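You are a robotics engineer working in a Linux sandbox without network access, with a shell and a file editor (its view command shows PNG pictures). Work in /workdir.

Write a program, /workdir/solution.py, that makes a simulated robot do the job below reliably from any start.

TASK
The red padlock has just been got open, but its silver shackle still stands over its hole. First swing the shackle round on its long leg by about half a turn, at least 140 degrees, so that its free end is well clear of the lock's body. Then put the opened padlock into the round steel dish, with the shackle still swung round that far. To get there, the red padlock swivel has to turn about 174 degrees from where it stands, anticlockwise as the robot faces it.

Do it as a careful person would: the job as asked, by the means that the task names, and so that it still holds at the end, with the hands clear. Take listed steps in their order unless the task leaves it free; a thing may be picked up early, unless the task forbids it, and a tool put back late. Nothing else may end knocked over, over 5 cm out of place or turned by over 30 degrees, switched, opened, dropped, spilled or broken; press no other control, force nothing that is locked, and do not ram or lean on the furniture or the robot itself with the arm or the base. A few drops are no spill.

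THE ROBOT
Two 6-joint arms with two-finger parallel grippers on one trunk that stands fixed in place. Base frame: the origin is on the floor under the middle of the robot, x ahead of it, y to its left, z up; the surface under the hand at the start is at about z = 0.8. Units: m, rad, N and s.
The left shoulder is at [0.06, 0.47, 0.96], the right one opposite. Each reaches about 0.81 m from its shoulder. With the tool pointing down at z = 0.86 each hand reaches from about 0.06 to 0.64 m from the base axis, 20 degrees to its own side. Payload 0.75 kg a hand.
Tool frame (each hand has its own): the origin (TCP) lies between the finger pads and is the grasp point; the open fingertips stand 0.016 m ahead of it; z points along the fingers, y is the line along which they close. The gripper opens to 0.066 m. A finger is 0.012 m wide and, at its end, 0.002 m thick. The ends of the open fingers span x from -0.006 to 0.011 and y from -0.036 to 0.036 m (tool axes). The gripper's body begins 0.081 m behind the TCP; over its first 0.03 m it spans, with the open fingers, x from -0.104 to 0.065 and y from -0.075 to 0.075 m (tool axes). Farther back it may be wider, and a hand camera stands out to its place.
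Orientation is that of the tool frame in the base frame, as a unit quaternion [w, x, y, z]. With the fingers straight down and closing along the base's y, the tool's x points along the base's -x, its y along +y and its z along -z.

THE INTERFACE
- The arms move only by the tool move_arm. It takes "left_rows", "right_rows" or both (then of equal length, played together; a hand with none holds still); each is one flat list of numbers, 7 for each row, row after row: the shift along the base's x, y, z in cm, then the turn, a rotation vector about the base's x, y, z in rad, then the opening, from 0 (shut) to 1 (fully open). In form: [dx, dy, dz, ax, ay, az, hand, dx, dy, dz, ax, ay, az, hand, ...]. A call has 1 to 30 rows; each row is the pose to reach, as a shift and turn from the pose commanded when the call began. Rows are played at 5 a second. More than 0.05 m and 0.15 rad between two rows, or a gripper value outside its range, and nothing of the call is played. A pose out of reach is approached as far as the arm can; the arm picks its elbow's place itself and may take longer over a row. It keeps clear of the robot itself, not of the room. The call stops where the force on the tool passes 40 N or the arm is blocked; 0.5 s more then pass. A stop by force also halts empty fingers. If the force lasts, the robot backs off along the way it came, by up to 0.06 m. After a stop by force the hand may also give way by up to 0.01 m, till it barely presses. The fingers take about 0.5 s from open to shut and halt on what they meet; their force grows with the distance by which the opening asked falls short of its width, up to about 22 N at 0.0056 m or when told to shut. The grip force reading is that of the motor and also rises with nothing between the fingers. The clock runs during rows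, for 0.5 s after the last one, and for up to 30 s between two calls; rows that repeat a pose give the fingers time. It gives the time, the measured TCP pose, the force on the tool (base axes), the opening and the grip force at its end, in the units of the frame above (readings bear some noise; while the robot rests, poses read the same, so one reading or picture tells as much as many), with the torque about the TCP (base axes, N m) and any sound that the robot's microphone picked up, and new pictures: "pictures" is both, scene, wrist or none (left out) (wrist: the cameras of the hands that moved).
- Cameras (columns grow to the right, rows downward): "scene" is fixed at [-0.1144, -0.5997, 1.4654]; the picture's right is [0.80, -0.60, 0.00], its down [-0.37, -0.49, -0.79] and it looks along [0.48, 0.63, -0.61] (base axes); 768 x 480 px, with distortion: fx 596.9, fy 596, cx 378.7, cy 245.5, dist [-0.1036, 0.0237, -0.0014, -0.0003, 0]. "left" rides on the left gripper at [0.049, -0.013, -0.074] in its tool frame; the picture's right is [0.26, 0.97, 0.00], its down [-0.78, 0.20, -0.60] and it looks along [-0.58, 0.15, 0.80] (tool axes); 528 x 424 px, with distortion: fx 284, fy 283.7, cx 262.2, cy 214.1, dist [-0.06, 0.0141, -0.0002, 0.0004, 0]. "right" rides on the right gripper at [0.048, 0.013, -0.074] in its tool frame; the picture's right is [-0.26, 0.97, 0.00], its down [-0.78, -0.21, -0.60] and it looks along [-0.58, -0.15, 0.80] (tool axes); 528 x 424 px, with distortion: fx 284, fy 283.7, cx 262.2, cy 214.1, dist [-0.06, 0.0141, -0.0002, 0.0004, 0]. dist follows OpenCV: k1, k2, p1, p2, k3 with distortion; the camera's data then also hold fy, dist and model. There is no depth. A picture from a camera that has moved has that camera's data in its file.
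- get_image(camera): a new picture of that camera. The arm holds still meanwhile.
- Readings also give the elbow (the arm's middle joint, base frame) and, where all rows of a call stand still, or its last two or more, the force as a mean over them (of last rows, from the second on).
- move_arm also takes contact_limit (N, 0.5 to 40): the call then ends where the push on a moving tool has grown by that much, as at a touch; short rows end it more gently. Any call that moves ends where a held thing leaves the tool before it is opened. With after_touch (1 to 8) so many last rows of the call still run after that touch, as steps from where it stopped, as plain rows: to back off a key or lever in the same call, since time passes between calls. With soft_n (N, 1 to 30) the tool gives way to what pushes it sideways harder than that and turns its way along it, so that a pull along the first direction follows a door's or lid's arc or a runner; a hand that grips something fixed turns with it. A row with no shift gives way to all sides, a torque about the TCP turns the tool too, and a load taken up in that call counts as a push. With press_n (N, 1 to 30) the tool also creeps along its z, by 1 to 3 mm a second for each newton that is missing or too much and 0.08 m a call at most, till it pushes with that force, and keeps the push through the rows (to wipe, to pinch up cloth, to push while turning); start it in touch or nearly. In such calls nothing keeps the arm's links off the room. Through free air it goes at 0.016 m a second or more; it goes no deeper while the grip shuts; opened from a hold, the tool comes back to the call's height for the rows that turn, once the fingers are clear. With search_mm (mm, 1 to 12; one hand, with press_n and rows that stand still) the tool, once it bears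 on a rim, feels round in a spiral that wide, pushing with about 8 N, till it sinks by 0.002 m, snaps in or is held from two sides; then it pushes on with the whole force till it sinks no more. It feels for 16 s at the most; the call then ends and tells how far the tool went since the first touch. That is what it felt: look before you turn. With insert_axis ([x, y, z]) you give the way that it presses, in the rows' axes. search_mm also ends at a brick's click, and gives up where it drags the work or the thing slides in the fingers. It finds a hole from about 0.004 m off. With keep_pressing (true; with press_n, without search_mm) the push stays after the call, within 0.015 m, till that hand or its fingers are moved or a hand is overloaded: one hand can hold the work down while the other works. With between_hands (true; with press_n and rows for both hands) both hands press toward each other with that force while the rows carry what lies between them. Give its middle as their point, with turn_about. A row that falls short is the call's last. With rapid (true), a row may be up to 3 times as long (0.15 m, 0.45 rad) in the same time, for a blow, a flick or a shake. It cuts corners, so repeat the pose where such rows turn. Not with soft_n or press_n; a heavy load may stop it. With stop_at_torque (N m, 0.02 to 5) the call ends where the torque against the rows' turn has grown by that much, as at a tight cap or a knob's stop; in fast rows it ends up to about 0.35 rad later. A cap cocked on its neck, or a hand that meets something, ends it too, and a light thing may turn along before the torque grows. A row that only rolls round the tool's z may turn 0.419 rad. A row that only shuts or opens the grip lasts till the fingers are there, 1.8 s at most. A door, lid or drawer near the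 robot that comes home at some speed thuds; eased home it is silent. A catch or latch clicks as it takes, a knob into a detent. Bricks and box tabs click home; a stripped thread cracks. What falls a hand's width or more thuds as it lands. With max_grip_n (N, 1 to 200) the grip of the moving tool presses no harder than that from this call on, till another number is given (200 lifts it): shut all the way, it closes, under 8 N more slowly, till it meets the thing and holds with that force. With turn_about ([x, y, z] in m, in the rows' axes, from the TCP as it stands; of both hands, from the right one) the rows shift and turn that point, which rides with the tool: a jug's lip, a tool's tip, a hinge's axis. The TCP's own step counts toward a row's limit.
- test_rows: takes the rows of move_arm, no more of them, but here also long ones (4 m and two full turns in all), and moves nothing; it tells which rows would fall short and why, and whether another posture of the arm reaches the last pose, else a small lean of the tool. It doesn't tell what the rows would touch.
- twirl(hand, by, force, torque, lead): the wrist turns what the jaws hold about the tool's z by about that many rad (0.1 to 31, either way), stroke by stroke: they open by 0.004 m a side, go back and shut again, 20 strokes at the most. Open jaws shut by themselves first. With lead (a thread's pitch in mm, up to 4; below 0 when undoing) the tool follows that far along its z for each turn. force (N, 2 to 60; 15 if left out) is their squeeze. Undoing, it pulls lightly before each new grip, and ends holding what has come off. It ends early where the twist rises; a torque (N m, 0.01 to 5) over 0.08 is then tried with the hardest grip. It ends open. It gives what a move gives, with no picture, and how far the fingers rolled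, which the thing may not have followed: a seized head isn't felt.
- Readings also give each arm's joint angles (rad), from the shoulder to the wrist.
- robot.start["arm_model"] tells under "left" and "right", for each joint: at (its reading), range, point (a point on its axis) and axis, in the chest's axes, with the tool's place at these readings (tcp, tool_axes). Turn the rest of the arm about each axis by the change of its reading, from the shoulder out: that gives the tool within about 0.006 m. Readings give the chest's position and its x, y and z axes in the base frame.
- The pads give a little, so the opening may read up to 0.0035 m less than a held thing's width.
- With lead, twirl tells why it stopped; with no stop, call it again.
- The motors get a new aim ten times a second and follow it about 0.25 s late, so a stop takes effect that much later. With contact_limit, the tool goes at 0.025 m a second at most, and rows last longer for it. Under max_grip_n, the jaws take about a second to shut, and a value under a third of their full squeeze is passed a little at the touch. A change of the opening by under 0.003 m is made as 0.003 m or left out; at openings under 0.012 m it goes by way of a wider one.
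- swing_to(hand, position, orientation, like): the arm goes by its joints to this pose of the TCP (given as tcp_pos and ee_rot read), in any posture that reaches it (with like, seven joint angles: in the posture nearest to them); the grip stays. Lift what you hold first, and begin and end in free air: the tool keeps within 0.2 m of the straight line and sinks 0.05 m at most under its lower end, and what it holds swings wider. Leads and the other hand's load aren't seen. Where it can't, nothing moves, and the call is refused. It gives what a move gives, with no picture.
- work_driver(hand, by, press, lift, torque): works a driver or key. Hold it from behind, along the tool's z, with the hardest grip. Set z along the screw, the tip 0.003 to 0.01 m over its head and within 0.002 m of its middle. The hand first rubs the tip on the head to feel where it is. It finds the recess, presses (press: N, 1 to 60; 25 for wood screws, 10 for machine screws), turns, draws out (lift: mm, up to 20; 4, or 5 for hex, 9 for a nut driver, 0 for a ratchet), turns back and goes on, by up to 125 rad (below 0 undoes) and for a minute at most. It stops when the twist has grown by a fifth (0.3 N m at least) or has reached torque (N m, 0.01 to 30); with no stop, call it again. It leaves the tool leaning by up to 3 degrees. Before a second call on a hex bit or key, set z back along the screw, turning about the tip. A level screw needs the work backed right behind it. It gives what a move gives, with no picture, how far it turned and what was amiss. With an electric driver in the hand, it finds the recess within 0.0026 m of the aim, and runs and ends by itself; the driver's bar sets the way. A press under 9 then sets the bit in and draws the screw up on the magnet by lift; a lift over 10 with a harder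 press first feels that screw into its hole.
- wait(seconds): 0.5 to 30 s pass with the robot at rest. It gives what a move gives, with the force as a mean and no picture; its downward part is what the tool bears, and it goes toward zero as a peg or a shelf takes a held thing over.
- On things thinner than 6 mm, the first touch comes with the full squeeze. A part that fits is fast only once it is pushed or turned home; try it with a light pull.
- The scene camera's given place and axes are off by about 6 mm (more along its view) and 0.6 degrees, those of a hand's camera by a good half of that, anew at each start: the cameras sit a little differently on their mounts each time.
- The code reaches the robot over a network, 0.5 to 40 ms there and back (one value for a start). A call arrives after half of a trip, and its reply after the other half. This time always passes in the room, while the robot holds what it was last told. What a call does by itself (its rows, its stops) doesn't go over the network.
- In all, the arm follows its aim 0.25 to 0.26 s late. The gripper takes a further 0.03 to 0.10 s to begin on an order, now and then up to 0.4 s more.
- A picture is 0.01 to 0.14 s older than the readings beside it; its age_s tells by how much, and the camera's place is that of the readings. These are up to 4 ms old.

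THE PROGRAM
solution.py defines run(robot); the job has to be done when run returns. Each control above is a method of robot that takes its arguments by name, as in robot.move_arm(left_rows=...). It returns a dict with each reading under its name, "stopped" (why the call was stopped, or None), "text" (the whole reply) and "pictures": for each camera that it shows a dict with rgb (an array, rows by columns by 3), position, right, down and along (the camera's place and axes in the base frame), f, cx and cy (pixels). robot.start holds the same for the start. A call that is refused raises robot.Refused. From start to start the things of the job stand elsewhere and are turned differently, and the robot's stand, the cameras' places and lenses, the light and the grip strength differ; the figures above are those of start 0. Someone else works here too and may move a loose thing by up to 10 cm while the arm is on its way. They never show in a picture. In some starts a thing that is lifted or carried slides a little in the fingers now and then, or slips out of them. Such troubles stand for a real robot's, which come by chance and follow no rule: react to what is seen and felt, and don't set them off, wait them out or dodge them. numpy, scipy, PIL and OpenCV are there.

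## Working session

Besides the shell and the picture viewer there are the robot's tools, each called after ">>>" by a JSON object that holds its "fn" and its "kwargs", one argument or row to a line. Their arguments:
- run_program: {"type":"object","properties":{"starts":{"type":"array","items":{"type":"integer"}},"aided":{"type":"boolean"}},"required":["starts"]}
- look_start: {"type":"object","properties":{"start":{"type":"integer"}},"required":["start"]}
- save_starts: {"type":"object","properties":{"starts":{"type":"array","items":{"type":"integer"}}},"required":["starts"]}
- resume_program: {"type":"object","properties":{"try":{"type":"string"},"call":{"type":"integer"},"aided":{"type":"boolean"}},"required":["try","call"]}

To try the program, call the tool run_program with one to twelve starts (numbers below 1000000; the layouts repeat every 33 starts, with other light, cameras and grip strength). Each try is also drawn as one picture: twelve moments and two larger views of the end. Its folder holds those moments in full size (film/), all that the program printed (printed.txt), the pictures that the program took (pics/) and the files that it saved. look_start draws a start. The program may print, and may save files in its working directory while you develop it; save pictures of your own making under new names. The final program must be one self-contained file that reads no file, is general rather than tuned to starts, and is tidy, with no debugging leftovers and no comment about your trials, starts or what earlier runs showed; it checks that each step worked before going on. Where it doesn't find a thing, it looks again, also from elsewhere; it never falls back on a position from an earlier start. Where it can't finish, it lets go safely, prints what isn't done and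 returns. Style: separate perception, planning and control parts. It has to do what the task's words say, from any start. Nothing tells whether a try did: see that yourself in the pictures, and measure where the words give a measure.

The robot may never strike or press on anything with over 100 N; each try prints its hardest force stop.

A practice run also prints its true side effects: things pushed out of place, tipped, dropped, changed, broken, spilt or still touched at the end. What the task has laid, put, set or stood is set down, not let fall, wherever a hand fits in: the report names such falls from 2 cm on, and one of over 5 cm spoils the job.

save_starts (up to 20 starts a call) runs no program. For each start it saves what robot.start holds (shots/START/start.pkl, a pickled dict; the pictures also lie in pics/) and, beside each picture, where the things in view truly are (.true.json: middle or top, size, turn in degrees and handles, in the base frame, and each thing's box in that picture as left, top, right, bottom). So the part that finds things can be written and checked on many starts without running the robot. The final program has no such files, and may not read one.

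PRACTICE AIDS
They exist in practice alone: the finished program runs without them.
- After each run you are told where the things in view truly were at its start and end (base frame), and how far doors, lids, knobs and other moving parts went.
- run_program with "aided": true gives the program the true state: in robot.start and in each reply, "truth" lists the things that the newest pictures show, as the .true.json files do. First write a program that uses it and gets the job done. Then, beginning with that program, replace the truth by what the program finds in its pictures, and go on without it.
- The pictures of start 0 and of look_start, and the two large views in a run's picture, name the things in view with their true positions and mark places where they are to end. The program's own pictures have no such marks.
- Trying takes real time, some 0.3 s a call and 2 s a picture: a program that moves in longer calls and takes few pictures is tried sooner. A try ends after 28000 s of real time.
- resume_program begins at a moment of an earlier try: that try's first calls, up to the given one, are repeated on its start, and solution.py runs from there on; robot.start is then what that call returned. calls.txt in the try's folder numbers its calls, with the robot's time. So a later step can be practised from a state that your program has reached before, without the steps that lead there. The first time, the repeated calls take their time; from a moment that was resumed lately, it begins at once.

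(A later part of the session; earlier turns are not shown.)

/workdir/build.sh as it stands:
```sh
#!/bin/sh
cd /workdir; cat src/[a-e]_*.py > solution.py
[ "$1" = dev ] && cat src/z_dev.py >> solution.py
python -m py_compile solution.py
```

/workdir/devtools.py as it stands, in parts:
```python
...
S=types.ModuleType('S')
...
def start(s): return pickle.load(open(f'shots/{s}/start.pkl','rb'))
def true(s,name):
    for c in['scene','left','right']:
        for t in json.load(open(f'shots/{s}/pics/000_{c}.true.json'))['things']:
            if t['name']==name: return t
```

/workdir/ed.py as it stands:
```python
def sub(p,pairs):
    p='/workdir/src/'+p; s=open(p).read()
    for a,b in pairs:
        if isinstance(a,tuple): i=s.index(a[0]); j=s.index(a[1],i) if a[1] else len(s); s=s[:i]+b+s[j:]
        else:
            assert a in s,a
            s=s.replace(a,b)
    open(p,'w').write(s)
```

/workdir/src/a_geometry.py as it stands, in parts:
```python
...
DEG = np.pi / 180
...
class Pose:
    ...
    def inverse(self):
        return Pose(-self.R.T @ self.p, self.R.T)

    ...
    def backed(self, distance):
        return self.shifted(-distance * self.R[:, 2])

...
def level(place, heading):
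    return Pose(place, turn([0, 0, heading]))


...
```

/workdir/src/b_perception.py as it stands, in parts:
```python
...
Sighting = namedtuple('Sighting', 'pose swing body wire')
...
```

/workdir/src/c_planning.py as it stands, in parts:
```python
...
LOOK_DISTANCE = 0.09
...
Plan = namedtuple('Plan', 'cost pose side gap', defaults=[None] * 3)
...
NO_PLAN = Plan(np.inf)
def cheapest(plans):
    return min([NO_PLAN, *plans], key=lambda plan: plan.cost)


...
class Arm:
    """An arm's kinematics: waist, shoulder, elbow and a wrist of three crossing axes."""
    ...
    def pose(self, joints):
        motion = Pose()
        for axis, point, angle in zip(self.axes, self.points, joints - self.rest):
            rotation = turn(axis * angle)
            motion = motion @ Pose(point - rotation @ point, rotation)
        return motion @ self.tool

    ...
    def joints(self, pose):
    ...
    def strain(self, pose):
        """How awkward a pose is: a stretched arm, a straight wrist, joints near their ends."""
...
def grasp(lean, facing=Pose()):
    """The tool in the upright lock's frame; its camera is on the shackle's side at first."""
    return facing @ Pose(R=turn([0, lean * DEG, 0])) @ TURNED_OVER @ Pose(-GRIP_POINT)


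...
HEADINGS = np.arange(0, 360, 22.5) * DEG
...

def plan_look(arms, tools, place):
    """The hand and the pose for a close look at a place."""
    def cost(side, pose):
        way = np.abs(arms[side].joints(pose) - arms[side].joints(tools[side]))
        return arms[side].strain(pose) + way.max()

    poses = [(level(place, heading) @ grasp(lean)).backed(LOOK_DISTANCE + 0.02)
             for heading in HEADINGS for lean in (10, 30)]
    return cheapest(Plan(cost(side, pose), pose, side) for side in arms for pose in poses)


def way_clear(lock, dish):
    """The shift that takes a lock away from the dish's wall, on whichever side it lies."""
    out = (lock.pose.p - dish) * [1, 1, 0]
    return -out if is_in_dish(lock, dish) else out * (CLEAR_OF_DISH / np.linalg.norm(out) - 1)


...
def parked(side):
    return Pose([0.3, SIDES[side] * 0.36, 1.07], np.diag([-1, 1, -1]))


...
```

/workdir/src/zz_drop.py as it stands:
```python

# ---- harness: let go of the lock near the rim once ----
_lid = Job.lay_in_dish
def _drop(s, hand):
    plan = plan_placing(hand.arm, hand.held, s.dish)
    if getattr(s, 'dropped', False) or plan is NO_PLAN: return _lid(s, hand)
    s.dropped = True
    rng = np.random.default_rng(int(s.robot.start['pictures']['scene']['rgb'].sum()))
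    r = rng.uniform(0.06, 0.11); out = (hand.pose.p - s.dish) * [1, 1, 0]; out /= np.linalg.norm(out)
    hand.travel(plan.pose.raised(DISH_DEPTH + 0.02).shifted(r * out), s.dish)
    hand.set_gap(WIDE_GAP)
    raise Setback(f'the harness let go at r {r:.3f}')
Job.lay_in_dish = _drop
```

>>> {"fn": "run_program", "kwargs": {
  "starts": [37,40,43,49,50,64]
}}

```text
start 37: the program ran to its end; ended at 169 s after 121 calls; force stops 0; side effects: spare padlock was dropped, not set down; red padlock was let fall 6 cm into its place; picture: runs/018_start37/film.png
truly, at the start (base frame, m): red padlock middle [0.439, 0.0, 0.808], turned -90.0 degrees; steel parts dish middle [0.319, -0.198, 0.821], turned 113.0 degrees; red padlock shackle middle [0.404, 0.001, 0.807], slid to 0.008 (shut 0.0, open 0.008); red padlock key middle [0.457, 0.0, 0.808], turned -90.0 degrees; twenty-two millimetre spanner middle [0.538, -0.239, 0.804], turned -88.0 degrees; blue padlock shackle middle [0.632, 0.029, 0.809], slid to 0.0001 (shut 0.0, open 0.009)
truly, at the end (base frame, m): red padlock middle [0.34, -0.114, 0.813], turned 69.0 degrees; steel parts dish middle [0.319, -0.198, 0.821], turned 113.0 degrees; red padlock shackle middle [0.367, -0.138, 0.832], slid to 0.008 (shut 0.0, open 0.008); red padlock key middle [0.322, -0.108, 0.811], turned 68.0 degrees; twenty-two millimetre spanner middle [0.538, -0.239, 0.804], turned -88.0 degrees; vice jaw middle [0.62, 0.42, 0.87], slid to -0.0 (shut 0.0, open 0.08); twenty-four millimetre spanner middle [0.546, -0.515, 0.805], turned 91.0 degrees
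truly, parts that move: red padlock shackle slides from 0 (shut) to 8 (open) mm: 8 at the start, 8 to 8 on the way, 8 at the end; blue padlock shackle slides from 0 (shut) to 9 (open) mm: 0.1 at the start, 0.1 to 0.1 on the way, 0.1 at the end; vice jaw slides from 0 (shut) to 80 (open) mm: -0 at the start, -0 to -0 on the way, -0 at the end; vice screw bar turns from 0 (shut) to 200 (open) degrees: -0 at the start, -0 to -0 on the way, -0 at the end
Looking again, as the harness let go at r 0.097.
Looking again, as no hand can get at the lock.
Looking again, as no hand can get at the lock.
Looking again, as no hand can get at the lock.
Looking again, as no hand can get at the lock.
Looking again, as no hand can get at the lock.
Looking again, as no hand can get at the lock.
Looking again, as no hand can get at the lock.
Looking again, as no hand can get at the lock.
Looking again, as no hand can get at the lock.
Looking again, as no hand can get at the lock.
Looking again, as no hand can get at the lock.
Looking again, as no hand can get at the lock.
Not done: the shackle is not swung round and the lock is not in the dish.

start 40: the program ran to its end; ended at 158 s after 94 calls; force stops 0; side effects: none; picture: runs/018_start40/film.png
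truly, at the start (base frame, m): red padlock middle [0.439, 0.0, 0.808], turned -90.0 degrees; steel parts dish middle [0.363, -0.195, 0.821], turned 53.0 degrees; red padlock shackle middle [0.404, 0.001, 0.807], slid to 0.008 (shut 0.0, open 0.008); red padlock key middle [0.457, 0.0, 0.808], turned -90.0 degrees; blue padlock shackle middle [0.632, 0.029, 0.809], slid to 0.0001 (shut 0.0, open 0.009); blue padlock middle [0.662, 0.042, 0.809], turned -65.0 degrees; twenty-two millimetre spanner middle [0.538, -0.239, 0.804], turned -88.0 degrees; blue padlock key middle [0.681, 0.05, 0.809], turned -65.0 degrees
truly, at the end (base frame, m): red padlock middle [0.367, -0.259, 0.822], turned 66.0 degrees; steel parts dish middle [0.365, -0.263, 0.821], turned 55.0 degrees; red padlock shackle middle [0.391, -0.292, 0.831], slid to 0.008 (shut 0.0, open 0.008); red padlock key middle [0.35, -0.252, 0.822], turned 67.0 degrees; twenty-two millimetre spanner middle [0.538, -0.239, 0.804], turned -88.0 degrees; vice jaw middle [0.62, 0.42, 0.87], slid to -0.0 (shut 0.0, open 0.08); twenty-four millimetre spanner middle [0.546, -0.515, 0.805], turned 91.0 degrees; vice screw bar middle [0.62, 0.495, 0.846], turned to -0.0 degrees (shut 0.0, open 200.0)
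truly, parts that move: red padlock shackle slides from 0 (shut) to 8 (open) mm: 8 at the start, 8 to 8 on the way, 8 at the end; blue padlock shackle slides from 0 (shut) to 9 (open) mm: 0.1 at the start, 0.1 to 0.1 on the way, 0.1 at the end; vice jaw slides from 0 (shut) to 80 (open) mm: -0 at the start, -0 to -0 on the way, -0 at the end; vice screw bar turns from 0 (shut) to 200 (open) degrees: -0 at the start, -0 to -0 on the way, -0 at the end; small padlock shackle slides from 0 (shut) to 8 (open) mm: 0.1 at the start, 0.1 to 0.1 on the way, 0.1 at the end; red padlock cylinder turns from 0 (shut) to 75 (open) degrees: -0 at the start, -0 to -0 on the way, -0 at the end
Looking again, as the harness let go at r 0.109.
Done: the opened padlock lies in the dish.

start 43: the program ran to its end; ended at 159 s after 99 calls; force stops 0; side effects: none; picture: runs/018_start43/film.png
truly, at the start (base frame, m): red padlock middle [0.439, 0.0, 0.808], turned -91.0 degrees; steel parts dish middle [0.336, -0.357, 0.821], turned -60.0 degrees; red padlock shackle middle [0.404, 0.001, 0.807], slid to 0.008 (shut 0.0, open 0.008); red padlock key middle [0.457, 0.0, 0.808], turned -91.0 degrees; blue padlock shackle middle [0.632, 0.029, 0.809], slid to 0.0001 (shut 0.0, open 0.009); blue padlock middle [0.662, 0.042, 0.809], turned -65.0 degrees; blue padlock key middle [0.681, 0.05, 0.809], turned -65.0 degrees; twenty-two millimetre spanner middle [0.538, -0.239, 0.804], turned -88.0 degrees
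truly, at the end (base frame, m): red padlock middle [0.343, -0.363, 0.822], turned -21.0 degrees; steel parts dish middle [0.334, -0.357, 0.821], turned -60.0 degrees; red padlock key middle [0.336, -0.38, 0.822], turned -21.0 degrees; red padlock shackle middle [0.332, -0.321, 0.821], slid to 0.008 (shut 0.0, open 0.008); twenty-two millimetre spanner middle [0.538, -0.239, 0.804], turned -88.0 degrees; vice jaw middle [0.62, 0.42, 0.87], slid to -0.0 (shut 0.0, open 0.08); twenty-four millimetre spanner middle [0.546, -0.515, 0.805], turned 91.0 degrees
truly, parts that move: red padlock shackle slides from 0 (shut) to 8 (open) mm: 8 at the start, 8 to 8 on the way, 8 at the end; blue padlock shackle slides from 0 (shut) to 9 (open) mm: 0.1 at the start, 0.1 to 0.1 on the way, 0.1 at the end; small padlock shackle slides from 0 (shut) to 8 (open) mm: 0.1 at the start, 0.1 to 0.1 on the way, 0.1 at the end; vice jaw slides from 0 (shut) to 80 (open) mm: -0 at the start, -0 to -0 on the way, -0 at the end; big padlock shackle slides from 0 (shut) to 11 (open) mm: 0.1 at the start, 0.1 to 0.1 on the way, 0.1 at the end
Looking again, as the harness let go at r 0.096.
Done: the opened padlock lies in the dish.

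start 49: the program ran to its end; ended at 152 s after 90 calls; force stops 0; side effects: none; picture: runs/018_start49/film.png
truly, at the start (base frame, m): red padlock middle [0.439, 0.0, 0.808], turned -91.0 degrees; steel parts dish middle [0.343, -0.228, 0.821], turned 21.0 degrees; red padlock shackle middle [0.404, 0.001, 0.807], slid to 0.008 (shut 0.0, open 0.008); red padlock key middle [0.457, 0.0, 0.808], turned -91.0 degrees; blue padlock shackle middle [0.632, 0.029, 0.809], slid to 0.0001 (shut 0.0, open 0.009); twenty-two millimetre spanner middle [0.538, -0.239, 0.804], turned -88.0 degrees; blue padlock middle [0.662, 0.042, 0.809], turned -65.0 degrees; blue padlock key middle [0.681, 0.05, 0.809], turned -65.0 degrees
truly, at the end (base frame, m): red padlock middle [0.349, -0.236, 0.822], turned -66.0 degrees; steel parts dish middle [0.343, -0.228, 0.821], turned 21.0 degrees; red padlock shackle middle [0.307, -0.228, 0.826], slid to 0.008 (shut 0.0, open 0.008); red padlock key middle [0.366, -0.229, 0.822], turned -66.0 degrees; twenty-two millimetre spanner middle [0.538, -0.239, 0.804], turned -88.0 degrees; vice jaw middle [0.62, 0.42, 0.87], slid to -0.0 (shut 0.0, open 0.08); twenty-four millimetre spanner middle [0.546, -0.515, 0.805], turned 91.0 degrees
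truly, parts that move: red padlock shackle slides from 0 (shut) to 8 (open) mm: 8 at the start, 8 to 8 on the way, 8 at the end; blue padlock shackle slides from 0 (shut) to 9 (open) mm: 0.1 at the start, 0.1 to 0.1 on the way, 0.1 at the end; vice jaw slides from 0 (shut) to 80 (open) mm: -0 at the start, -0 to -0 on the way, -0 at the end; small padlock shackle slides from 0 (shut) to 8 (open) mm: 0.1 at the start, 0.1 to 0.1 on the way, 0.1 at the end; red padlock cylinder turns from 0 (shut) to 75 (open) degrees: -0 at the start, -0 to -0 on the way, -0 at the end
Looking again, as the harness let go at r 0.094.
Done: the opened padlock lies in the dish.

start 50: the program ran to its end; ended at 163 s after 111 calls; force stops 0; side effects: none; picture: runs/018_start50/film.png
truly, at the start (base frame, m): red padlock middle [0.439, 0.0, 0.808], turned -90.0 degrees; steel parts dish middle [0.324, -0.285, 0.821], turned 112.0 degrees; red padlock shackle middle [0.404, 0.001, 0.807], slid to 0.008 (shut 0.0, open 0.008); red padlock key middle [0.457, 0.0, 0.808], turned -90.0 degrees; twenty-two millimetre spanner middle [0.538, -0.239, 0.804], turned -88.0 degrees; small padlock shackle middle [0.696, -0.332, 0.844], slid to 0.0001 (shut 0.0, open 0.008); twenty-four millimetre spanner middle [0.546, -0.515, 0.805], turned 91.0 degrees; blue padlock shackle middle [0.632, 0.029, 0.809], slid to 0.0001 (shut 0.0, open 0.009); small padlock middle [0.696, -0.332, 0.816], turned 145.0 degrees
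truly, at the end (base frame, m): red padlock middle [0.374, -0.363, 0.822], turned -25.0 degrees; steel parts dish middle [0.358, -0.363, 0.821], turned 111.0 degrees; red padlock shackle middle [0.336, -0.385, 0.821], slid to 0.008 (shut 0.0, open 0.008); red padlock key middle [0.382, -0.347, 0.822], turned -25.0 degrees; twenty-two millimetre spanner middle [0.538, -0.239, 0.804], turned -88.0 degrees; vice jaw middle [0.62, 0.42, 0.87], slid to -0.0 (shut 0.0, open 0.08); twenty-four millimetre spanner middle [0.546, -0.515, 0.805], turned 91.0 degrees
truly, parts that move: red padlock shackle slides from 0 (shut) to 8 (open) mm: 8 at the start, 8 to 8 on the way, 8 at the end; small padlock shackle slides from 0 (shut) to 8 (open) mm: 0.1 at the start, 0.1 to 0.1 on the way, 0.1 at the end; blue padlock shackle slides from 0 (shut) to 9 (open) mm: 0.1 at the start, 0.1 to 0.1 on the way, 0.1 at the end; vice jaw slides from 0 (shut) to 80 (open) mm: -0 at the start, -0 to -0 on the way, -0 at the end; red padlock cylinder turns from 0 (shut) to 75 (open) degrees: -0 at the start, -0 to -0 on the way, -0 at the end; vice screw bar turns from 0 (shut) to 200 (open) degrees: -0 at the start, -0 to -0 on the way, -0 at the end; big padlock shackle slides from 0 (shut) to 11 (open) mm: 0.1 at the start, 0.1 to 0.1 on the way, 0.1 at the end
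Looking again, as the harness let go at r 0.095.
Done: the opened padlock lies in the dish.

start 64: the program ran to its end; ended at 152 s after 108 calls; force stops 0; side effects: spare padlock was dropped, not set down; red padlock was let fall 5 cm into its place; picture: runs/018_start64/film.png
truly, at the start (base frame, m): red padlock middle [0.439, 0.0, 0.808], turned -91.0 degrees; steel parts dish middle [0.382, -0.144, 0.821], turned -111.0 degrees; red padlock shackle middle [0.404, 0.001, 0.807], slid to 0.008 (shut 0.0, open 0.008); red padlock key middle [0.457, 0.0, 0.808], turned -91.0 degrees; twenty-two millimetre spanner middle [0.538, -0.239, 0.804], turned -88.0 degrees; blue padlock shackle middle [0.632, 0.029, 0.809], slid to 0.0001 (shut 0.0, open 0.009); blue padlock middle [0.662, 0.042, 0.809], turned -65.0 degrees; blue padlock key middle [0.681, 0.05, 0.809], turned -65.0 degrees; vice jaw middle [0.62, 0.42, 0.87], slid to -0.0 (shut 0.0, open 0.08)
truly, at the end (base frame, m): red padlock middle [0.357, -0.12, 0.813], turned 77.0 degrees; steel parts dish middle [0.342, -0.204, 0.821], turned -109.0 degrees; red padlock shackle middle [0.388, -0.14, 0.832], slid to 0.008 (shut 0.0, open 0.008); red padlock key middle [0.34, -0.116, 0.812], turned 77.0 degrees; twenty-two millimetre spanner middle [0.538, -0.239, 0.804], turned -88.0 degrees; twenty-four millimetre spanner middle [0.546, -0.515, 0.805], turned 91.0 degrees
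truly, parts that move: red padlock shackle slides from 0 (shut) to 8 (open) mm: 8 at the start, 8 to 8 on the way, 8 at the end; blue padlock shackle slides from 0 (shut) to 9 (open) mm: 0.1 at the start, 0.1 to 0.1 on the way, 0.1 at the end; vice jaw slides from 0 (shut) to 80 (open) mm: -0 at the start, -0 to -0 on the way, -0 at the end; small padlock shackle slides from 0 (shut) to 8 (open) mm: 0.1 at the start, 0.1 to 0.1 on the way, 0.1 at the end; red padlock cylinder turns from 0 (shut) to 75 (open) degrees: -0 at the start, -0 to -0 on the way, -0 at the end
Looking again, as the harness let go at r 0.101.
Looking again, as no hand can get at the lock.
Looking again, as no hand can get at the lock.
Looking again, as no hand can get at the lock.
Looking again, as no hand can get at the lock.
Looking again, as no hand can get at the lock.
Looking again, as no hand can get at the lock.
Looking again, as no hand can get at the lock.
Looking again, as no hand can get at the lock.
Looking again, as no hand can get at the lock.
Looking again, as no hand can get at the lock.
Looking again, as no hand can get at the lock.
Looking again, as no hand can get at the lock.
Looking again, as no hand can get at the lock.
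Not done: the shackle is not swung round and the lock is not in the dish.
```

```bash
cd /workdir && for s in 40 50 64; do echo == $s; grep -n "find_dish\|harness" runs/018_start$s/trace.txt | cut -c1-100 | head -12; done; grep -A60 harness runs/018_start40/trace.txt | cut -c1-190
```

```text
== 40
1:   [0] find_dish: [ 0.366  -0.2034  0.814 ] (1.6s)
21:   [8] find_dish: [ 0.366  -0.2034  0.814 ] (1.6s)
44:Looking again, as the harness let go at r 0.109.
46:   [14] find_dish: [ 0.365 -0.203  0.814] (1.6s)
61:   [19] find_dish: [ 0.364 -0.274  0.814] (1.7s)
79:   [27] find_dish: [ 0.3644 -0.2744  0.814 ] (1.6s)
83:   [29] find_dish: [ 0.366  -0.2758  0.814 ] (0.5s)
== 50
1:   [0] find_dish: [ 0.3168 -0.281   0.814 ] (1.6s)
19:   [8] find_dish: [ 0.3178 -0.2806  0.814 ] (1.5s)
41:   [14] find_dish: [ 0.3174 -0.281   0.814 ] (1.7s)
67:Looking again, as the harness let go at r 0.095.
69:   [21] find_dish: [ 0.3184 -0.2806  0.814 ] (1.6s)
84:   [26] find_dish: [ 0.352  -0.3596  0.814 ] (1.8s)
102:   [34] find_dish: [ 0.3514 -0.3606  0.814 ] (1.7s)
106:   [36] find_dish: [ 0.3626 -0.3644  0.814 ] (0.5s)
== 64
1:   [0] find_dish: [ 0.3614 -0.144   0.814 ] (1.6s)
22:   [8] find_dish: [ 0.3236 -0.204   0.814 ] (1.6s)
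46:Looking again, as the harness let go at r 0.101.
48:   [14] find_dish: [ 0.323 -0.205  0.814] (1.7s)
61:   [19] find_dish: [ 0.322  -0.2044  0.814 ] (1.7s)
69:   [22] find_dish: [ 0.322  -0.2044  0.814 ] (1.8s)
77:   [25] find_dish: [ 0.322  -0.2044  0.814 ] (1.6s)
85:   [28] find_dish: [ 0.322  -0.2044  0.814 ] (1.7s)
93:   [31] find_dish: [ 0.3224 -0.204   0.814 ] (1.7s)
101:   [34] find_dish: [ 0.322  -0.2044  0.814 ] (1.6s)
109:   [37] find_dish: [ 0.322  -0.2044  0.814 ] (1.6s)
117:   [40] find_dish: [ 0.322  -0.2044  0.814 ] (1.6s)
Looking again, as the harness let go at r 0.109.
86 let_go right n13 p[382. -77. 962.] err[-0.3 -0.3 -0.7][ 0.1 -0.2 -0.2] F[-20. -21.  -6.] gap 0.0641 
   [14] find_dish: [ 0.365 -0.203  0.814] (1.6s)
   [15] red_places: [array([ 0.3529, -0.0957,  0.8075])] (0.0s)
   [16] plan_look: cost 0.5 right None p[370.7 -95.7 926. ] x[ 0.98  0.   -0.17] z[-0.17  0.   -0.98] (0.0s)
89 find_lock/travel right n6 p[371. -93. 929.] err[-0.   2.6  2.9][ 0.5 -0.4  0.1] F[15. 18.  1.] gap 0.0641 
   [16] find_lying_lock: p[360.2 -99.2 799.7] x[0.93 0.36 0.04] z[-0.05  0.02  1.  ] phi 113 b 0.83 w 0.46 (0.3s)
   grasp cost inf None None None
   [17] plan_drag: cost 0.0 right None p[ 1.1  2.8 23.5] x[-0.38 -0.92  0.  ] z[ 0.  0. -1.] (0.1s)
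94 drag_clear/travel right n17 p[361. -96. 913.] err[-0.6  0.7 -0.3][-0.4  0.3 -0.1] F[13. 14. -1.] gap 0.0641 
   [17] follow_lying_lock: p[363.7 -95.  800. ] x[0.92 0.37 0.12] z[-0.11 -0.06  0.99] phi 127 b 0.96 w 0.72 (0.1s)
95 advance/drag_clear right n3 p[365. -93. 867.] err[-0.  -0.7 -1.9][-0.3  0.2  0.1] F[0. 3. 4.] gap 0.0641 
   [18] follow_lying_lock: p[361.3 -93.4 799.7] x[0.92 0.38 0.1 ] z[-0.09 -0.05  0.99] phi 128 b 0.94 w 0.68 (0.1s)
99 drag_clear/settle right n4 p[363. -90. 837.] err[ 0.7  0.3 -0.8][-0.3  0.2  0.1] F[2. 2. 5.] gap 0.0 
100 advance/drag_clear right n3 p[363. -91. 827.] err[ 0.5 -0.1  8. ][ 0.5 -0.5  0.1] F[ 4.  4. 18.] gap 0.0 
102 advance/drag_clear right n6 p[364. -51. 827.] err[3.2 1.4 7.4][ 0.7 -0.6 -0.1] F[ -9. -17.   6.] gap 0.0 
106 let_go right n10 p[362. -49. 909.] err[-2.   2.4  2.8][0.3 0.1 0.2] F[ 1.  1. -8.] gap 0.0 
   [19] find_dish: [ 0.364 -0.274  0.814] (1.7s)
   [20] red_places: [array([ 0.3556, -0.0704,  0.8075])] (0.0s)
   [21] plan_look: cost 0.4 right None p[348.7 -86.9 926. ] x[-0.38 -0.91 -0.17] z[ 0.07  0.16 -0.98] (0.1s)
111 find_lock/travel right n5 p[348. -88. 922.] err[-0.7 -0.9 -3.6][-0.1  0.2 -0.5] F[11. 14.  0.] gap 0.0641 
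   [21] find_lying_lock: p[364.7 -67.8 800.4] x[0.92 0.39 0.05] z[-0.08  0.06  0.99] phi 134 b 0.91 w 0.74 (0.3s)
   grasp cost 1.9 right 0.064 p[-3.   0.   9.8] x[1. 0. 0.] z[ 0.  0. -1.]
120 pick/travel right n18 p[356. -61. 904.] err[1.8 1.6 4.7][ 0.5 -0.1  0.2] F[-10. -15.  -2.] gap 0.0641 
   [22] follow_lying_lock: p[365.3 -69.5 804.7] x[0.92 0.39 0.11] z[-0.12  0.01  0.99] phi 132 b 0.86 w 0.65 (0.1s)
121 advance/pick right n3 p[355. -72. 858.] err[-0.5 -1.2 -1.1][-0.2 -0.1 -0.1] F[10. 16. -3.] gap 0.0641 
   [23] follow_lying_lock: p[361.3 -67.4 803.1] x[0.92 0.4  0.02] z[-0.04  0.04  1.  ] phi 135 b 0.84 w 0.71 (0.1s)
123 advance/pick right n2 p[357. -67. 833.] err[-0.1  0.2 -1.4][ 0.3 -0.   0. ] F[-10. -14.   1.] gap 0.0641 
   [24] follow_lying_lock: p[360.  -67.1 802.3] x[0.92 0.39 0.02] z[-0.04  0.04  1.  ] phi 137 b 0.86 w 0.66 (0.1s)
124 pick/settle right n1 p[357. -67. 832.] err[ 0.9 -0.1  0.3][-0.2  0.  -0.1] F[ -9. -15.   0.] gap 0.0641 
125 advance/pick right n3 p[357. -68. 813.] err[0.1 0.1 2.6][ 0.  -0.1 -0.1] F[ 2.  2. 10.] gap 0.0641 
   [25] follow_lying_lock: p[359.4 -66.  803.6] x[0.92 0.4  0.03] z[-0.06  0.05  1.  ] phi 136 b 0.76 w 0.62 (0.1s)
128 pick/lift right n3 p[357. -72. 830.] err[-2.4  0.1 -2. ][-0.1  0.3  0.1] F[  0.   1. -10.] gap 0.0371 
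   [26] find_held_lock: p[-2.2 -1.4 11.7] x[ 0.94  0.07 -0.33] z[-0.33  0.05 -0.94] phi -175 b 0.56 w 0.66 (0.4s)
   [27] plan_placing: cost 0.0 None None p[ 368.9 -264.6  833.2] x[ 0.89 -0.32 -0.33] z[-0.33  0.06 -0.94] (0.0s)
   [27] find_dish: [ 0.3644 -0.2744  0.814 ] (1.6s)
   [28] plan_placing: cost 0.0 None None p[ 369.3 -265.   833.2] x[ 0.89 -0.32 -0.33] z[-0.33  0.06 -0.94] (0.0s)
134 lay_in_dish/travel right n14 p[ 371. -265.  878.] err[ 1.8 -0.   0.7][-0.2 -0.3  0.3] F[1. 1. 4.] gap 0.0371 
   [28] find_held_lock: p[2.9 0.  9.1] x[ 1.   -0.   -0.05] z[-0.05  0.06 -1.  ] phi -177 b 0.56 w 0.63 (0.4s)
   [29] find_dish: [ 0.366  -0.2758  0.814 ] (0.5s)
137 lay_down/settle right n8 p[ 360. -262.  876.] err[-2.5  0.7 -2.1][-0.2  0.3 -0.1] F[13.  7. -5.] gap 0.0371 
138 lay_down/settle right n1 p[ 364. -261.  879.] err[1.6 1.2 1.2][ 0.2 -0.3 -0.1] F[-1.  1. -9.] gap 0.0371 
140 lay_in_dish/lay_down right n5 p[ 364. -262.  844.] err[ 1.  -0.1  0.2][ 0.1 -0.2 -0.2] F[3. 3. 5.] gap 0.0371 
141 lay_in_dish/lay_down right n2 p[ 364. -262.  830.] err[ 1.3 -0.   0.5][-0.1  0.  -0.2] F[2. 2. 7.] gap 0.0371 
145 lay_in_dish/lay_down right n8 p[ 366. -259.  892.] err[-0.6  0.2  0.2][-0.2  0.4 -0.1] F[ 0. -1. -8.] gap 0.05 
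   [30] follow_lying_lock: p[ 368.9 -265.2  819.3] x[ 0.93 -0.35  0.09] z[-0.07  0.05  1.  ] phi -168 b 0.80 w 0.19 (0.1s)
149 let_go right n10 p[ 370. -255.  973.] err[-0.   1.5  0.6][0.  0.1 0.1] F[ 0. -0. -8.] gap 0.05 
158 park/travel right n21 p[ 299. -360. 1069.] err[-1.   0.3 -0.7][ 0.5  0.2 -0.1] F[10.  4.  1.] gap 0.05 
Done: the opened padlock lies in the dish.
```

View /workdir/runs/018_start40/film.png

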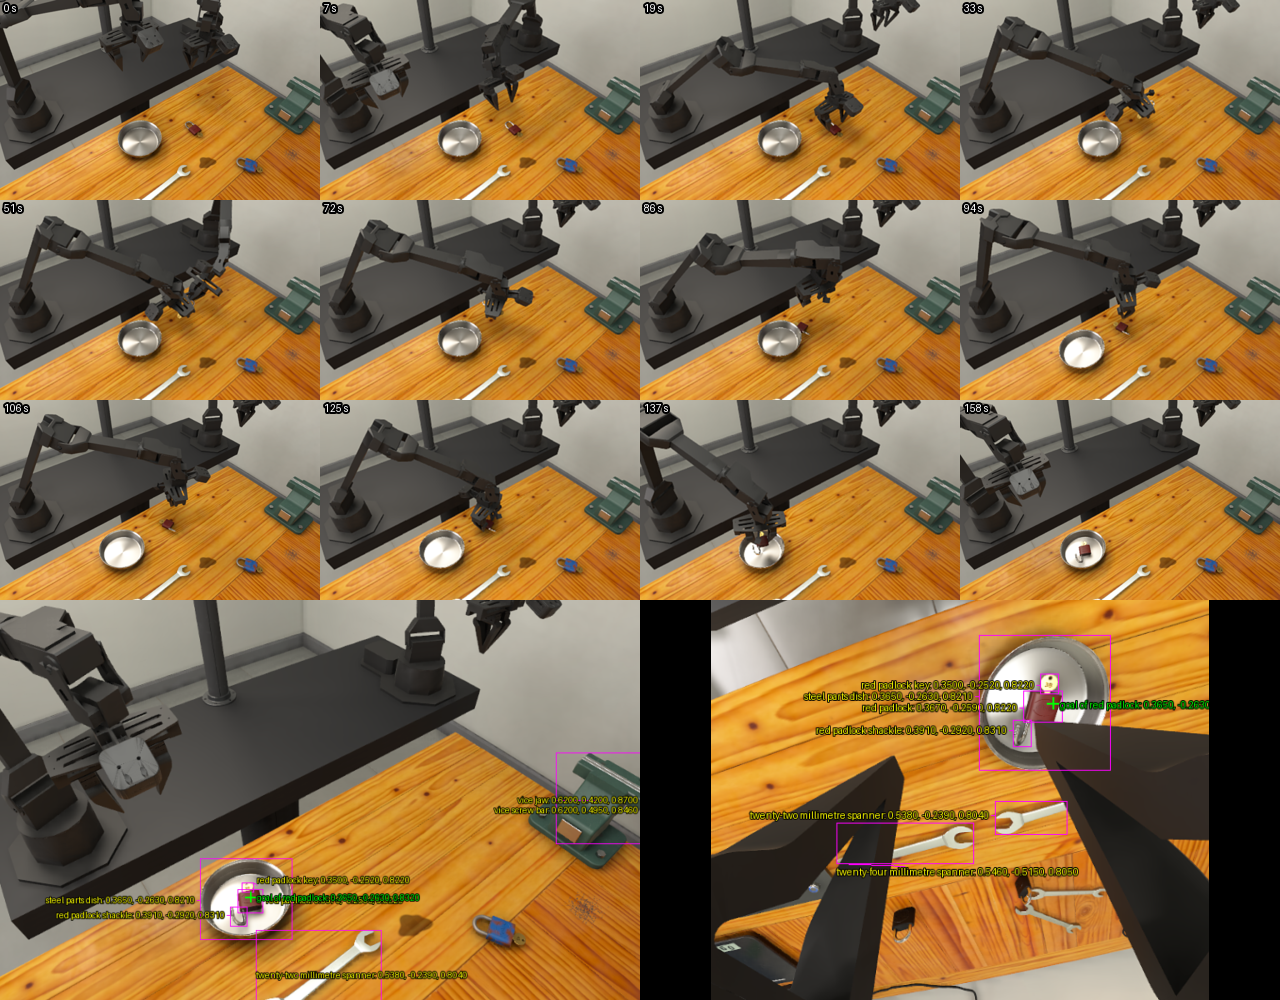

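```bash
cd /workdir && python show.py 018_start40 13 24 25 26 28 30
```

```text
(no output)
```

View /workdir/v/a.png

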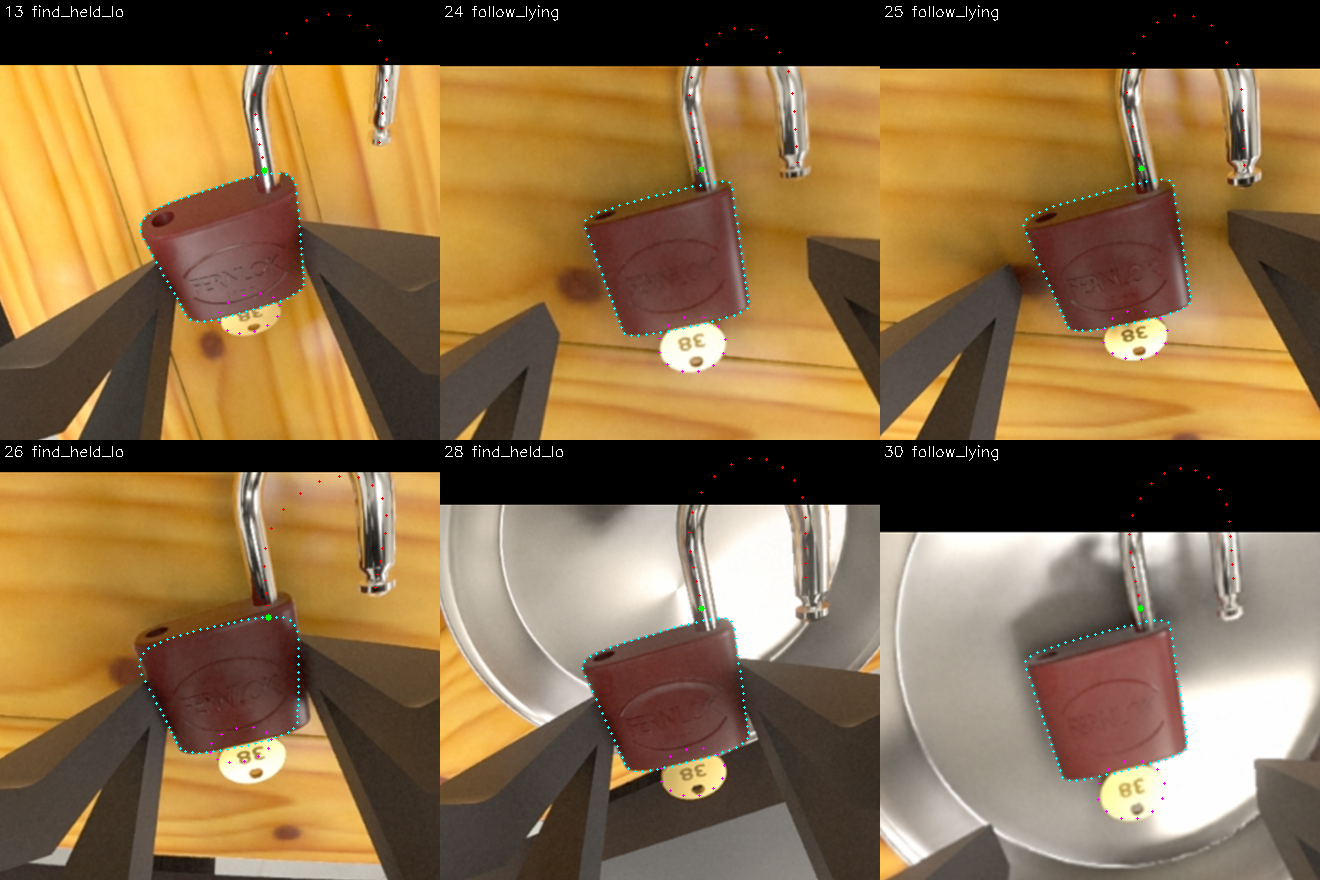

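```bash
cd /workdir
python - <<'EOF'
from ed import sub
sub('c_planning.py',[
(("def plan_look(","def way_clear("),'''def plan_look(arms, tools, place, headings=HEADINGS, leans=(10, 30)):
    """The hand and the pose for a close look at a place, from one of some directions."""
    def cost(side, pose):
        way = np.abs(arms[side].joints(pose) - arms[side].joints(tools[side]))
        return arms[side].strain(pose) + way.max()

    poses = [(level(place, heading) @ grasp(lean)).backed(LOOK_DISTANCE + 0.02)
             for heading in headings for lean in leans]
    return cheapest(Plan(cost(side, pose), pose, side) for side in arms for pose in poses)


def plan_side_look(arms, tools, lock):
    """A slanting look from the side that the shackle is swung to, which shows its height."""
    heading = np.arctan2(-lock.pose.R[1, 1], -lock.pose.R[0, 1])
    for turns, leans in (([0, -20, 20], [30]), ([0, -20, 20, -45, 45], [20, 30]), ([-70, 70], [30])):
        plan = plan_look(arms, tools, lock.pose.p, heading + np.array(turns) * DEG, leans)
        if plan is not NO_PLAN:
            break
    return plan


'''),
])
EOF
./build.sh dev; cat > t20.py <<'EOF'
from devtools import *
for s in range(0,33):
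    d=start(s); arms={h:S.Arm(d,h) for h in S.SIDES}; tools={h:S.parked(h) for h in S.SIDES}
    D=np.r_[true(s,'steel parts dish')['centre'][:2],.822]; o=f'{s:2d} {D[:2]} '
    for h in S.HEADINGS:
        lock=S.Sighting(S.level(D,h),3.1,1,1); p=S.plan_side_look(arms,tools,lock)
        if p is S.NO_PLAN: o+='   ----  '; continue
        e=lock.pose.inverse()@(p.pose@np.array([.049,0,-.074])); o+=' %s%3.0f/%2.0f '%(p.side[0],np.degrees(np.arctan2(e[0],-e[1])),np.degrees(np.arctan2(e[2],np.hypot(*e[:2]))))
    print(o)
EOF
python t20.py; cat devtools.py | head -40; cat shots/0/pics/000_scene.true.json | head -c 900
```

```text
 0 [ 0.284 -0.211]  r-20/47  r-20/47  r-20/47  r-20/47  r-20/47  r-20/47  r-20/47  r 20/47  r 20/47  r 20/47  r 20/47  r 20/47  r 20/47  r -0/47  r-20/47  r-20/47 
 1 [ 0.287 -0.091]  r-20/47  r-20/47  r-20/47  r-20/47  r-20/47  r-20/47  l 20/47  l 20/47  l 20/47  l 20/47  l-20/47  l-20/47  r 20/47  r -0/47  r-20/47  r-20/47 
 2 [ 0.376 -0.071]  r-20/47  r-20/47  r-20/47  r-20/47  r-20/47  l 45/47  l 20/47  l 20/47  l 20/47  l 20/47  l  0/47  l-20/47  r 20/47  r -0/47  r-20/47  r  0/47 
 3 [ 0.376 -0.193]  r-20/47  r-20/47  r-20/47  r-20/47  r-20/47  r-20/47  r 20/47  r 20/47  r 20/47  r 20/47  r 20/47  r 20/47  r 20/47  r-20/47  r-20/47  r-20/47 
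 4 [ 0.319 -0.198]  r-20/47  r-20/47  r-20/47  r-20/47  r-20/47  r-20/47  r 20/47  r 20/47  r 20/47  r 20/47  r 20/47  r 20/47  r 20/47  r  0/47  r-20/47  r  0/47 
 5 [ 0.366 -0.222]  r-20/47  r-20/47  r-20/47  r-20/47  r-20/47  r-20/47  r 20/47  r 20/47  r 20/47  r 20/47  r 20/47  r 20/47  r 20/47  r-20/47  r-20/47  r-20/47 
 6 [ 0.345 -0.092]  r-20/47  r-20/47  r-20/47  r-20/47  r-20/47  r-45/57  l 20/47  l 20/47  l 20/47  l 20/47  l  0/47  l-20/47  r 20/47  r -0/47  r-20/47  r  0/47 
 7 [ 0.363 -0.195]  r-20/47  r-20/47  r-20/47  r-20/47  r-20/47  r-20/47  r 20/47  r 20/47  r 20/47  r 20/47  r 20/47  r 20/47  r 20/47  r -0/47  r-20/47  r-20/47 
 8 [ 0.359 -0.268]  r-20/47  r-20/47  r-20/47  r-20/47  r-20/47  r-20/47  r 20/47  r 20/47  r 20/47  r 20/47  r 20/47  r 20/47  r  0/47  r-20/47  r  0/47  r-20/47 
 9 [ 0.27  -0.263]  r  0/47  r-20/47  r-20/47  r-20/47  r-20/47  r-20/47  r 20/47  r 20/47  r 20/47  r 20/47  r 20/47  r 20/47  r  0/47  r-20/47  r-20/57  r 20/47 
10 [ 0.336 -0.357]  r-20/47  r-20/47  r-20/47  r-20/47  r-20/47  r 20/47  r 20/47  r 20/47  r 20/47  r 20/47  r 20/47  r  0/47  r-20/47  r-20/57  r 20/47  r-20/47 
11 [ 0.352 -0.219]  r-20/47  r-20/47  r-20/47  r-20/47  r-20/47  r-20/47  r 20/47  r 20/47  r 20/47  r 20/47  r 20/47  r 20/47  r 20/47  r -0/47  r-20/47  r-20/47 
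12 [ 0.364 -0.044]  r-20/47  r-20/47  r-20/47  r-20/47  r-45/57  l 45/47  l 20/47  l 20/47  l 20/47  l 20/47  l 20/47  l-20/47  r 20/47  r -0/47  r-20/47  r  0/47 
13 [ 0.338 -0.131]  r-20/47  r-20/47  r-20/47  r-20/47  r-20/47  r-20/47  l 20/47  l 20/47  l 20/47  l  0/47  l-20/47  l-20/47  r 20/47  r -0/47  r-20/47  r  0/47 
14 [ 0.38 -0.15]  r-20/47  r-20/47  r-20/47  r-20/47  r-20/47  r-20/47  r 45/57  l 20/47  l 20/47  r 20/47  r 20/47  r 20/47  r 20/47  r -0/47  r-20/47  r  0/47 
15 [ 0.396 -0.253]  r-20/47  r-20/47  r-20/47  r-20/47  r-20/47  r-20/47  r 20/47  r 20/47  r 20/47  r 20/47  r 20/47  r 20/47  r  0/47  r-20/47  r -0/47  r-20/47 
16 [ 0.343 -0.228]  r-20/47  r-20/47  r-20/47  r-20/47  r-20/47  r-20/47  r 20/47  r 20/47  r 20/47  r 20/47  r 20/47  r 20/47  r 20/47  r  0/47  r-20/47  r-20/47 
17 [ 0.324 -0.285]  r-20/47  r-20/47  r-20/47  r-20/47  r-20/47  r-20/47  r 20/47  r 20/47  r 20/47  r 20/47  r 20/47  r 20/47  r 20/47  r -0/47  r-20/47  r-20/47 
18 [ 0.32  -0.144]  r-20/47  r-20/47  r-20/47  r-20/47  r-20/47  r-20/47  l 20/47  l 20/47  l 20/47  l  0/47  l-20/47  l-20/47  r 20/47  r  0/47  r-20/47  r  0/47 
19 [ 0.327 -0.241]  r-20/47  r-20/47  r-20/47  r-20/47  r-20/47  r-20/47  r 20/47  r 20/47  r 20/47  r 20/47  r 20/47  r 20/47  r 20/47  r  0/47  r-20/47  r-20/47 
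20 [ 0.314 -0.211]  r-20/47  r-20/47  r-20/47  r-20/47  r-20/47  r-20/47  r 20/47  r 20/47  r 20/47  r 20/47  r 20/47  r 20/47  r 20/47  r  0/47  r-20/47  r-20/47 
21 [ 0.398 -0.254]  r-20/47  r-20/47  r-20/47  r-20/47  r-20/47  r-20/47  r 20/47  r 20/47  r 20/47  r 20/47  r 20/47  r 20/47  r  0/47  r-20/47  r  0/47  r-20/47 
22 [ 0.372 -0.245]  r-20/47  r-20/47  r-20/47  r-20/47  r-20/47  r-20/47  r 20/47  r 20/47  r 20/47  r 20/47  r 20/47  r 20/47  r  0/47  r-20/47  r-20/47  r-20/47 
23 [ 0.308 -0.185]  r-20/47  r-20/47  r-20/47  r-20/47  r-20/47  r-20/47  r-20/47  r 20/47  r 20/47  r 20/47  r 20/47  r 20/47  r 20/47  r  0/47  r-20/47  r  0/47 
24 [ 0.356 -0.354]  r-20/47  r-20/47  r-20/47  r-20/47  r-20/47  r 20/47  r 20/47  r 20/47  r 20/47  r 20/47  r 20/47  r 20/47  r  0/47  r-20/47  r  0/47  r-20/47 
25 [ 0.366 -0.22 ]  r-20/47  r-20/47  r-20/47  r-20/47  r-20/47  r-20/47  r 20/47  r 20/47  r 20/47  r 20/47  r 20/47  r 20/47  r 20/47  r-20/47  r-20/47  r-20/47 
26 [ 0.318 -0.136]  r-20/47  r-20/47  r-20/47  r-20/47  r-20/47  r-20/47  l 20/47  l 20/47  l 20/47  l  0/47  l-20/47  l-20/47  r 20/47  r -0/47  r-20/47  r  0/47 
27 [ 0.345 -0.317]  r-20/47  r-20/47  r-20/47  r-20/47  r-20/47  r-20/47  r 20/47  r 20/47  r 20/47  r 20/47  r 20/47  r 20/47  r  0/47  r-20/47  r  0/47  r-20/47 
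28 [ 0.412 -0.206]  r-20/47  r-20/47  r-20/47  r-20/47  r-20/47  r-20/47  r 45/57  r 20/47  r 20/47  r 20/47  r 20/47  r 20/47  r  0/47  r-20/47  r-20/47  r-20/47 
29 [ 0.31 -0.33]  r-20/47  r-20/47  r-20/47  r-20/47  r-20/47  r-20/47  r 20/47  r 20/47  r 20/47  r 20/47  r 20/47  r 20/47  r-20/47  r-20/57  r 20/47  r  0/47 
30 [ 0.361 -0.259]  r-20/47  r-20/47  r-20/47  r-20/47  r-20/47  r-20/47  r 20/47  r 20/47  r 20/47  r 20/47  r 20/47  r 20/47  r  0/47  r-20/47  r-20/47  r-20/47 
31 [ 0.382 -0.144]  r-20/47  r-20/47  r-20/47  r-20/47  r-20/47  r-45/57  r 45/57  l 20/47  l 20/47  l  0/47  r 20/47  r 20/47  r 20/47  r  0/47  r-20/47  r  0/47 
32 [ 0.386 -0.233]  r-20/47  r-20/47  r-20/47  r-20/47  r-20/47  r-20/47  r 20/47  r 20/47  r 20/47  r 20/47  r 20/47  r 20/47  r  0/47  r-20/47  r-20/47  r-20/47 
import types,glob,pickle,json,numpy as np,cv2,time
np.set_printoptions(precision=4,suppress=True,linewidth=170)
S=types.ModuleType('S')
exec(compile(''.join(open(f).read() for f in sorted(glob.glob('src/[a-e]_*.py'))),'solution_src','exec'),S.__dict__)
from mont import mont
def tool_pose(r,h):
    q=r[h+'_ee_rot']; return S.Pose(r[h+'_tcp_pos'],S.Rotation.from_quat([*q[1:],q[0]]).as_matrix())
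def draw(v,pose,phi,size=300,shape=None,half=None):
    X,_=S.outline(v,pose,S.BODY if shape is None else shape); c=v.project(pose@np.array([.012,0,0])); im=(255*(v.rgb[...,::-1]/255)**.7).astype(np.uint8)
    half=half or .06*v.pixels_per_metre(pose.p); scale=size/2/half
    A=np.array([[scale,0,scale*(half-c[0])],[0,scale,scale*(half-c[1])]]); im=cv2.warpAffine(im,A,(size,size),flags=cv2.INTER_CUBIC)
    for P,col in((X,(255,255,0)),(S.shackle(phi or 0),(0,0,255)),(S.shackle(phi or 0)[:1],(0,255,0)),(S.KEY,(255,0,255))):
        for u in v.project(pose@P): cv2.circle(im,tuple(int(round(t)) for t in A@np.r_[u,1]),3 if len(P)==1 else 1,col,-1)
    return im
def start(s): return pickle.load(open(f'shots/{s}/start.pkl','rb'))
def true(s,name):
    for c in['scene','left','right']:
        for t in json.load(open(f'shots/{s}/pics/000_{c}.true.json'))['things']:
            if t['name']==name: return t
{"time_s": 0.0, "things": [{"name": "red padlock", "centre": [0.389, 0.1, 0.808], "size": [0.038, 0.015, 0.033], "yaw": -90.0, "tilt": 90, "foot_top_z": [0.8, 0.815], "box": [348, 232, 374, 252]}, {"name": "steel parts dish", "centre": [0.284, -0.211, 0.821], "size": [0.15, 0.146, 0.042], "yaw": -33.0, "tilt": 0, "foot_top_z": [0.8, 0.842], "box": [378, 320, 448, 410]}, {"name": "twenty-two millimetre spanner", "centre": [0.488, -0.139, 0.804], "size": [0.23, 0.046, 0.009], "yaw": -88.0, "tilt": 0, "foot_top_z": [0.8, 0.809], "box": [518, 306, 553, 335]}, {"name": "red padlock shackle", "centre": [0.354, 0.101, 0.807], "handles": [[0.343, 0.1, 0.807]], "moves": "slides", "axis": [-1.0, 0.01, 0.0], "now": 0.008, "shut_open": [0.0, 0.008], "box": [338, 240, 358, 255]}, {"name": "red padlock key", "centre": [0.407, 0.1, 0.808], "size": [0.021, 0.002, 0.038], "yaw": -90.0, "tilt":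 90, "foot_
```

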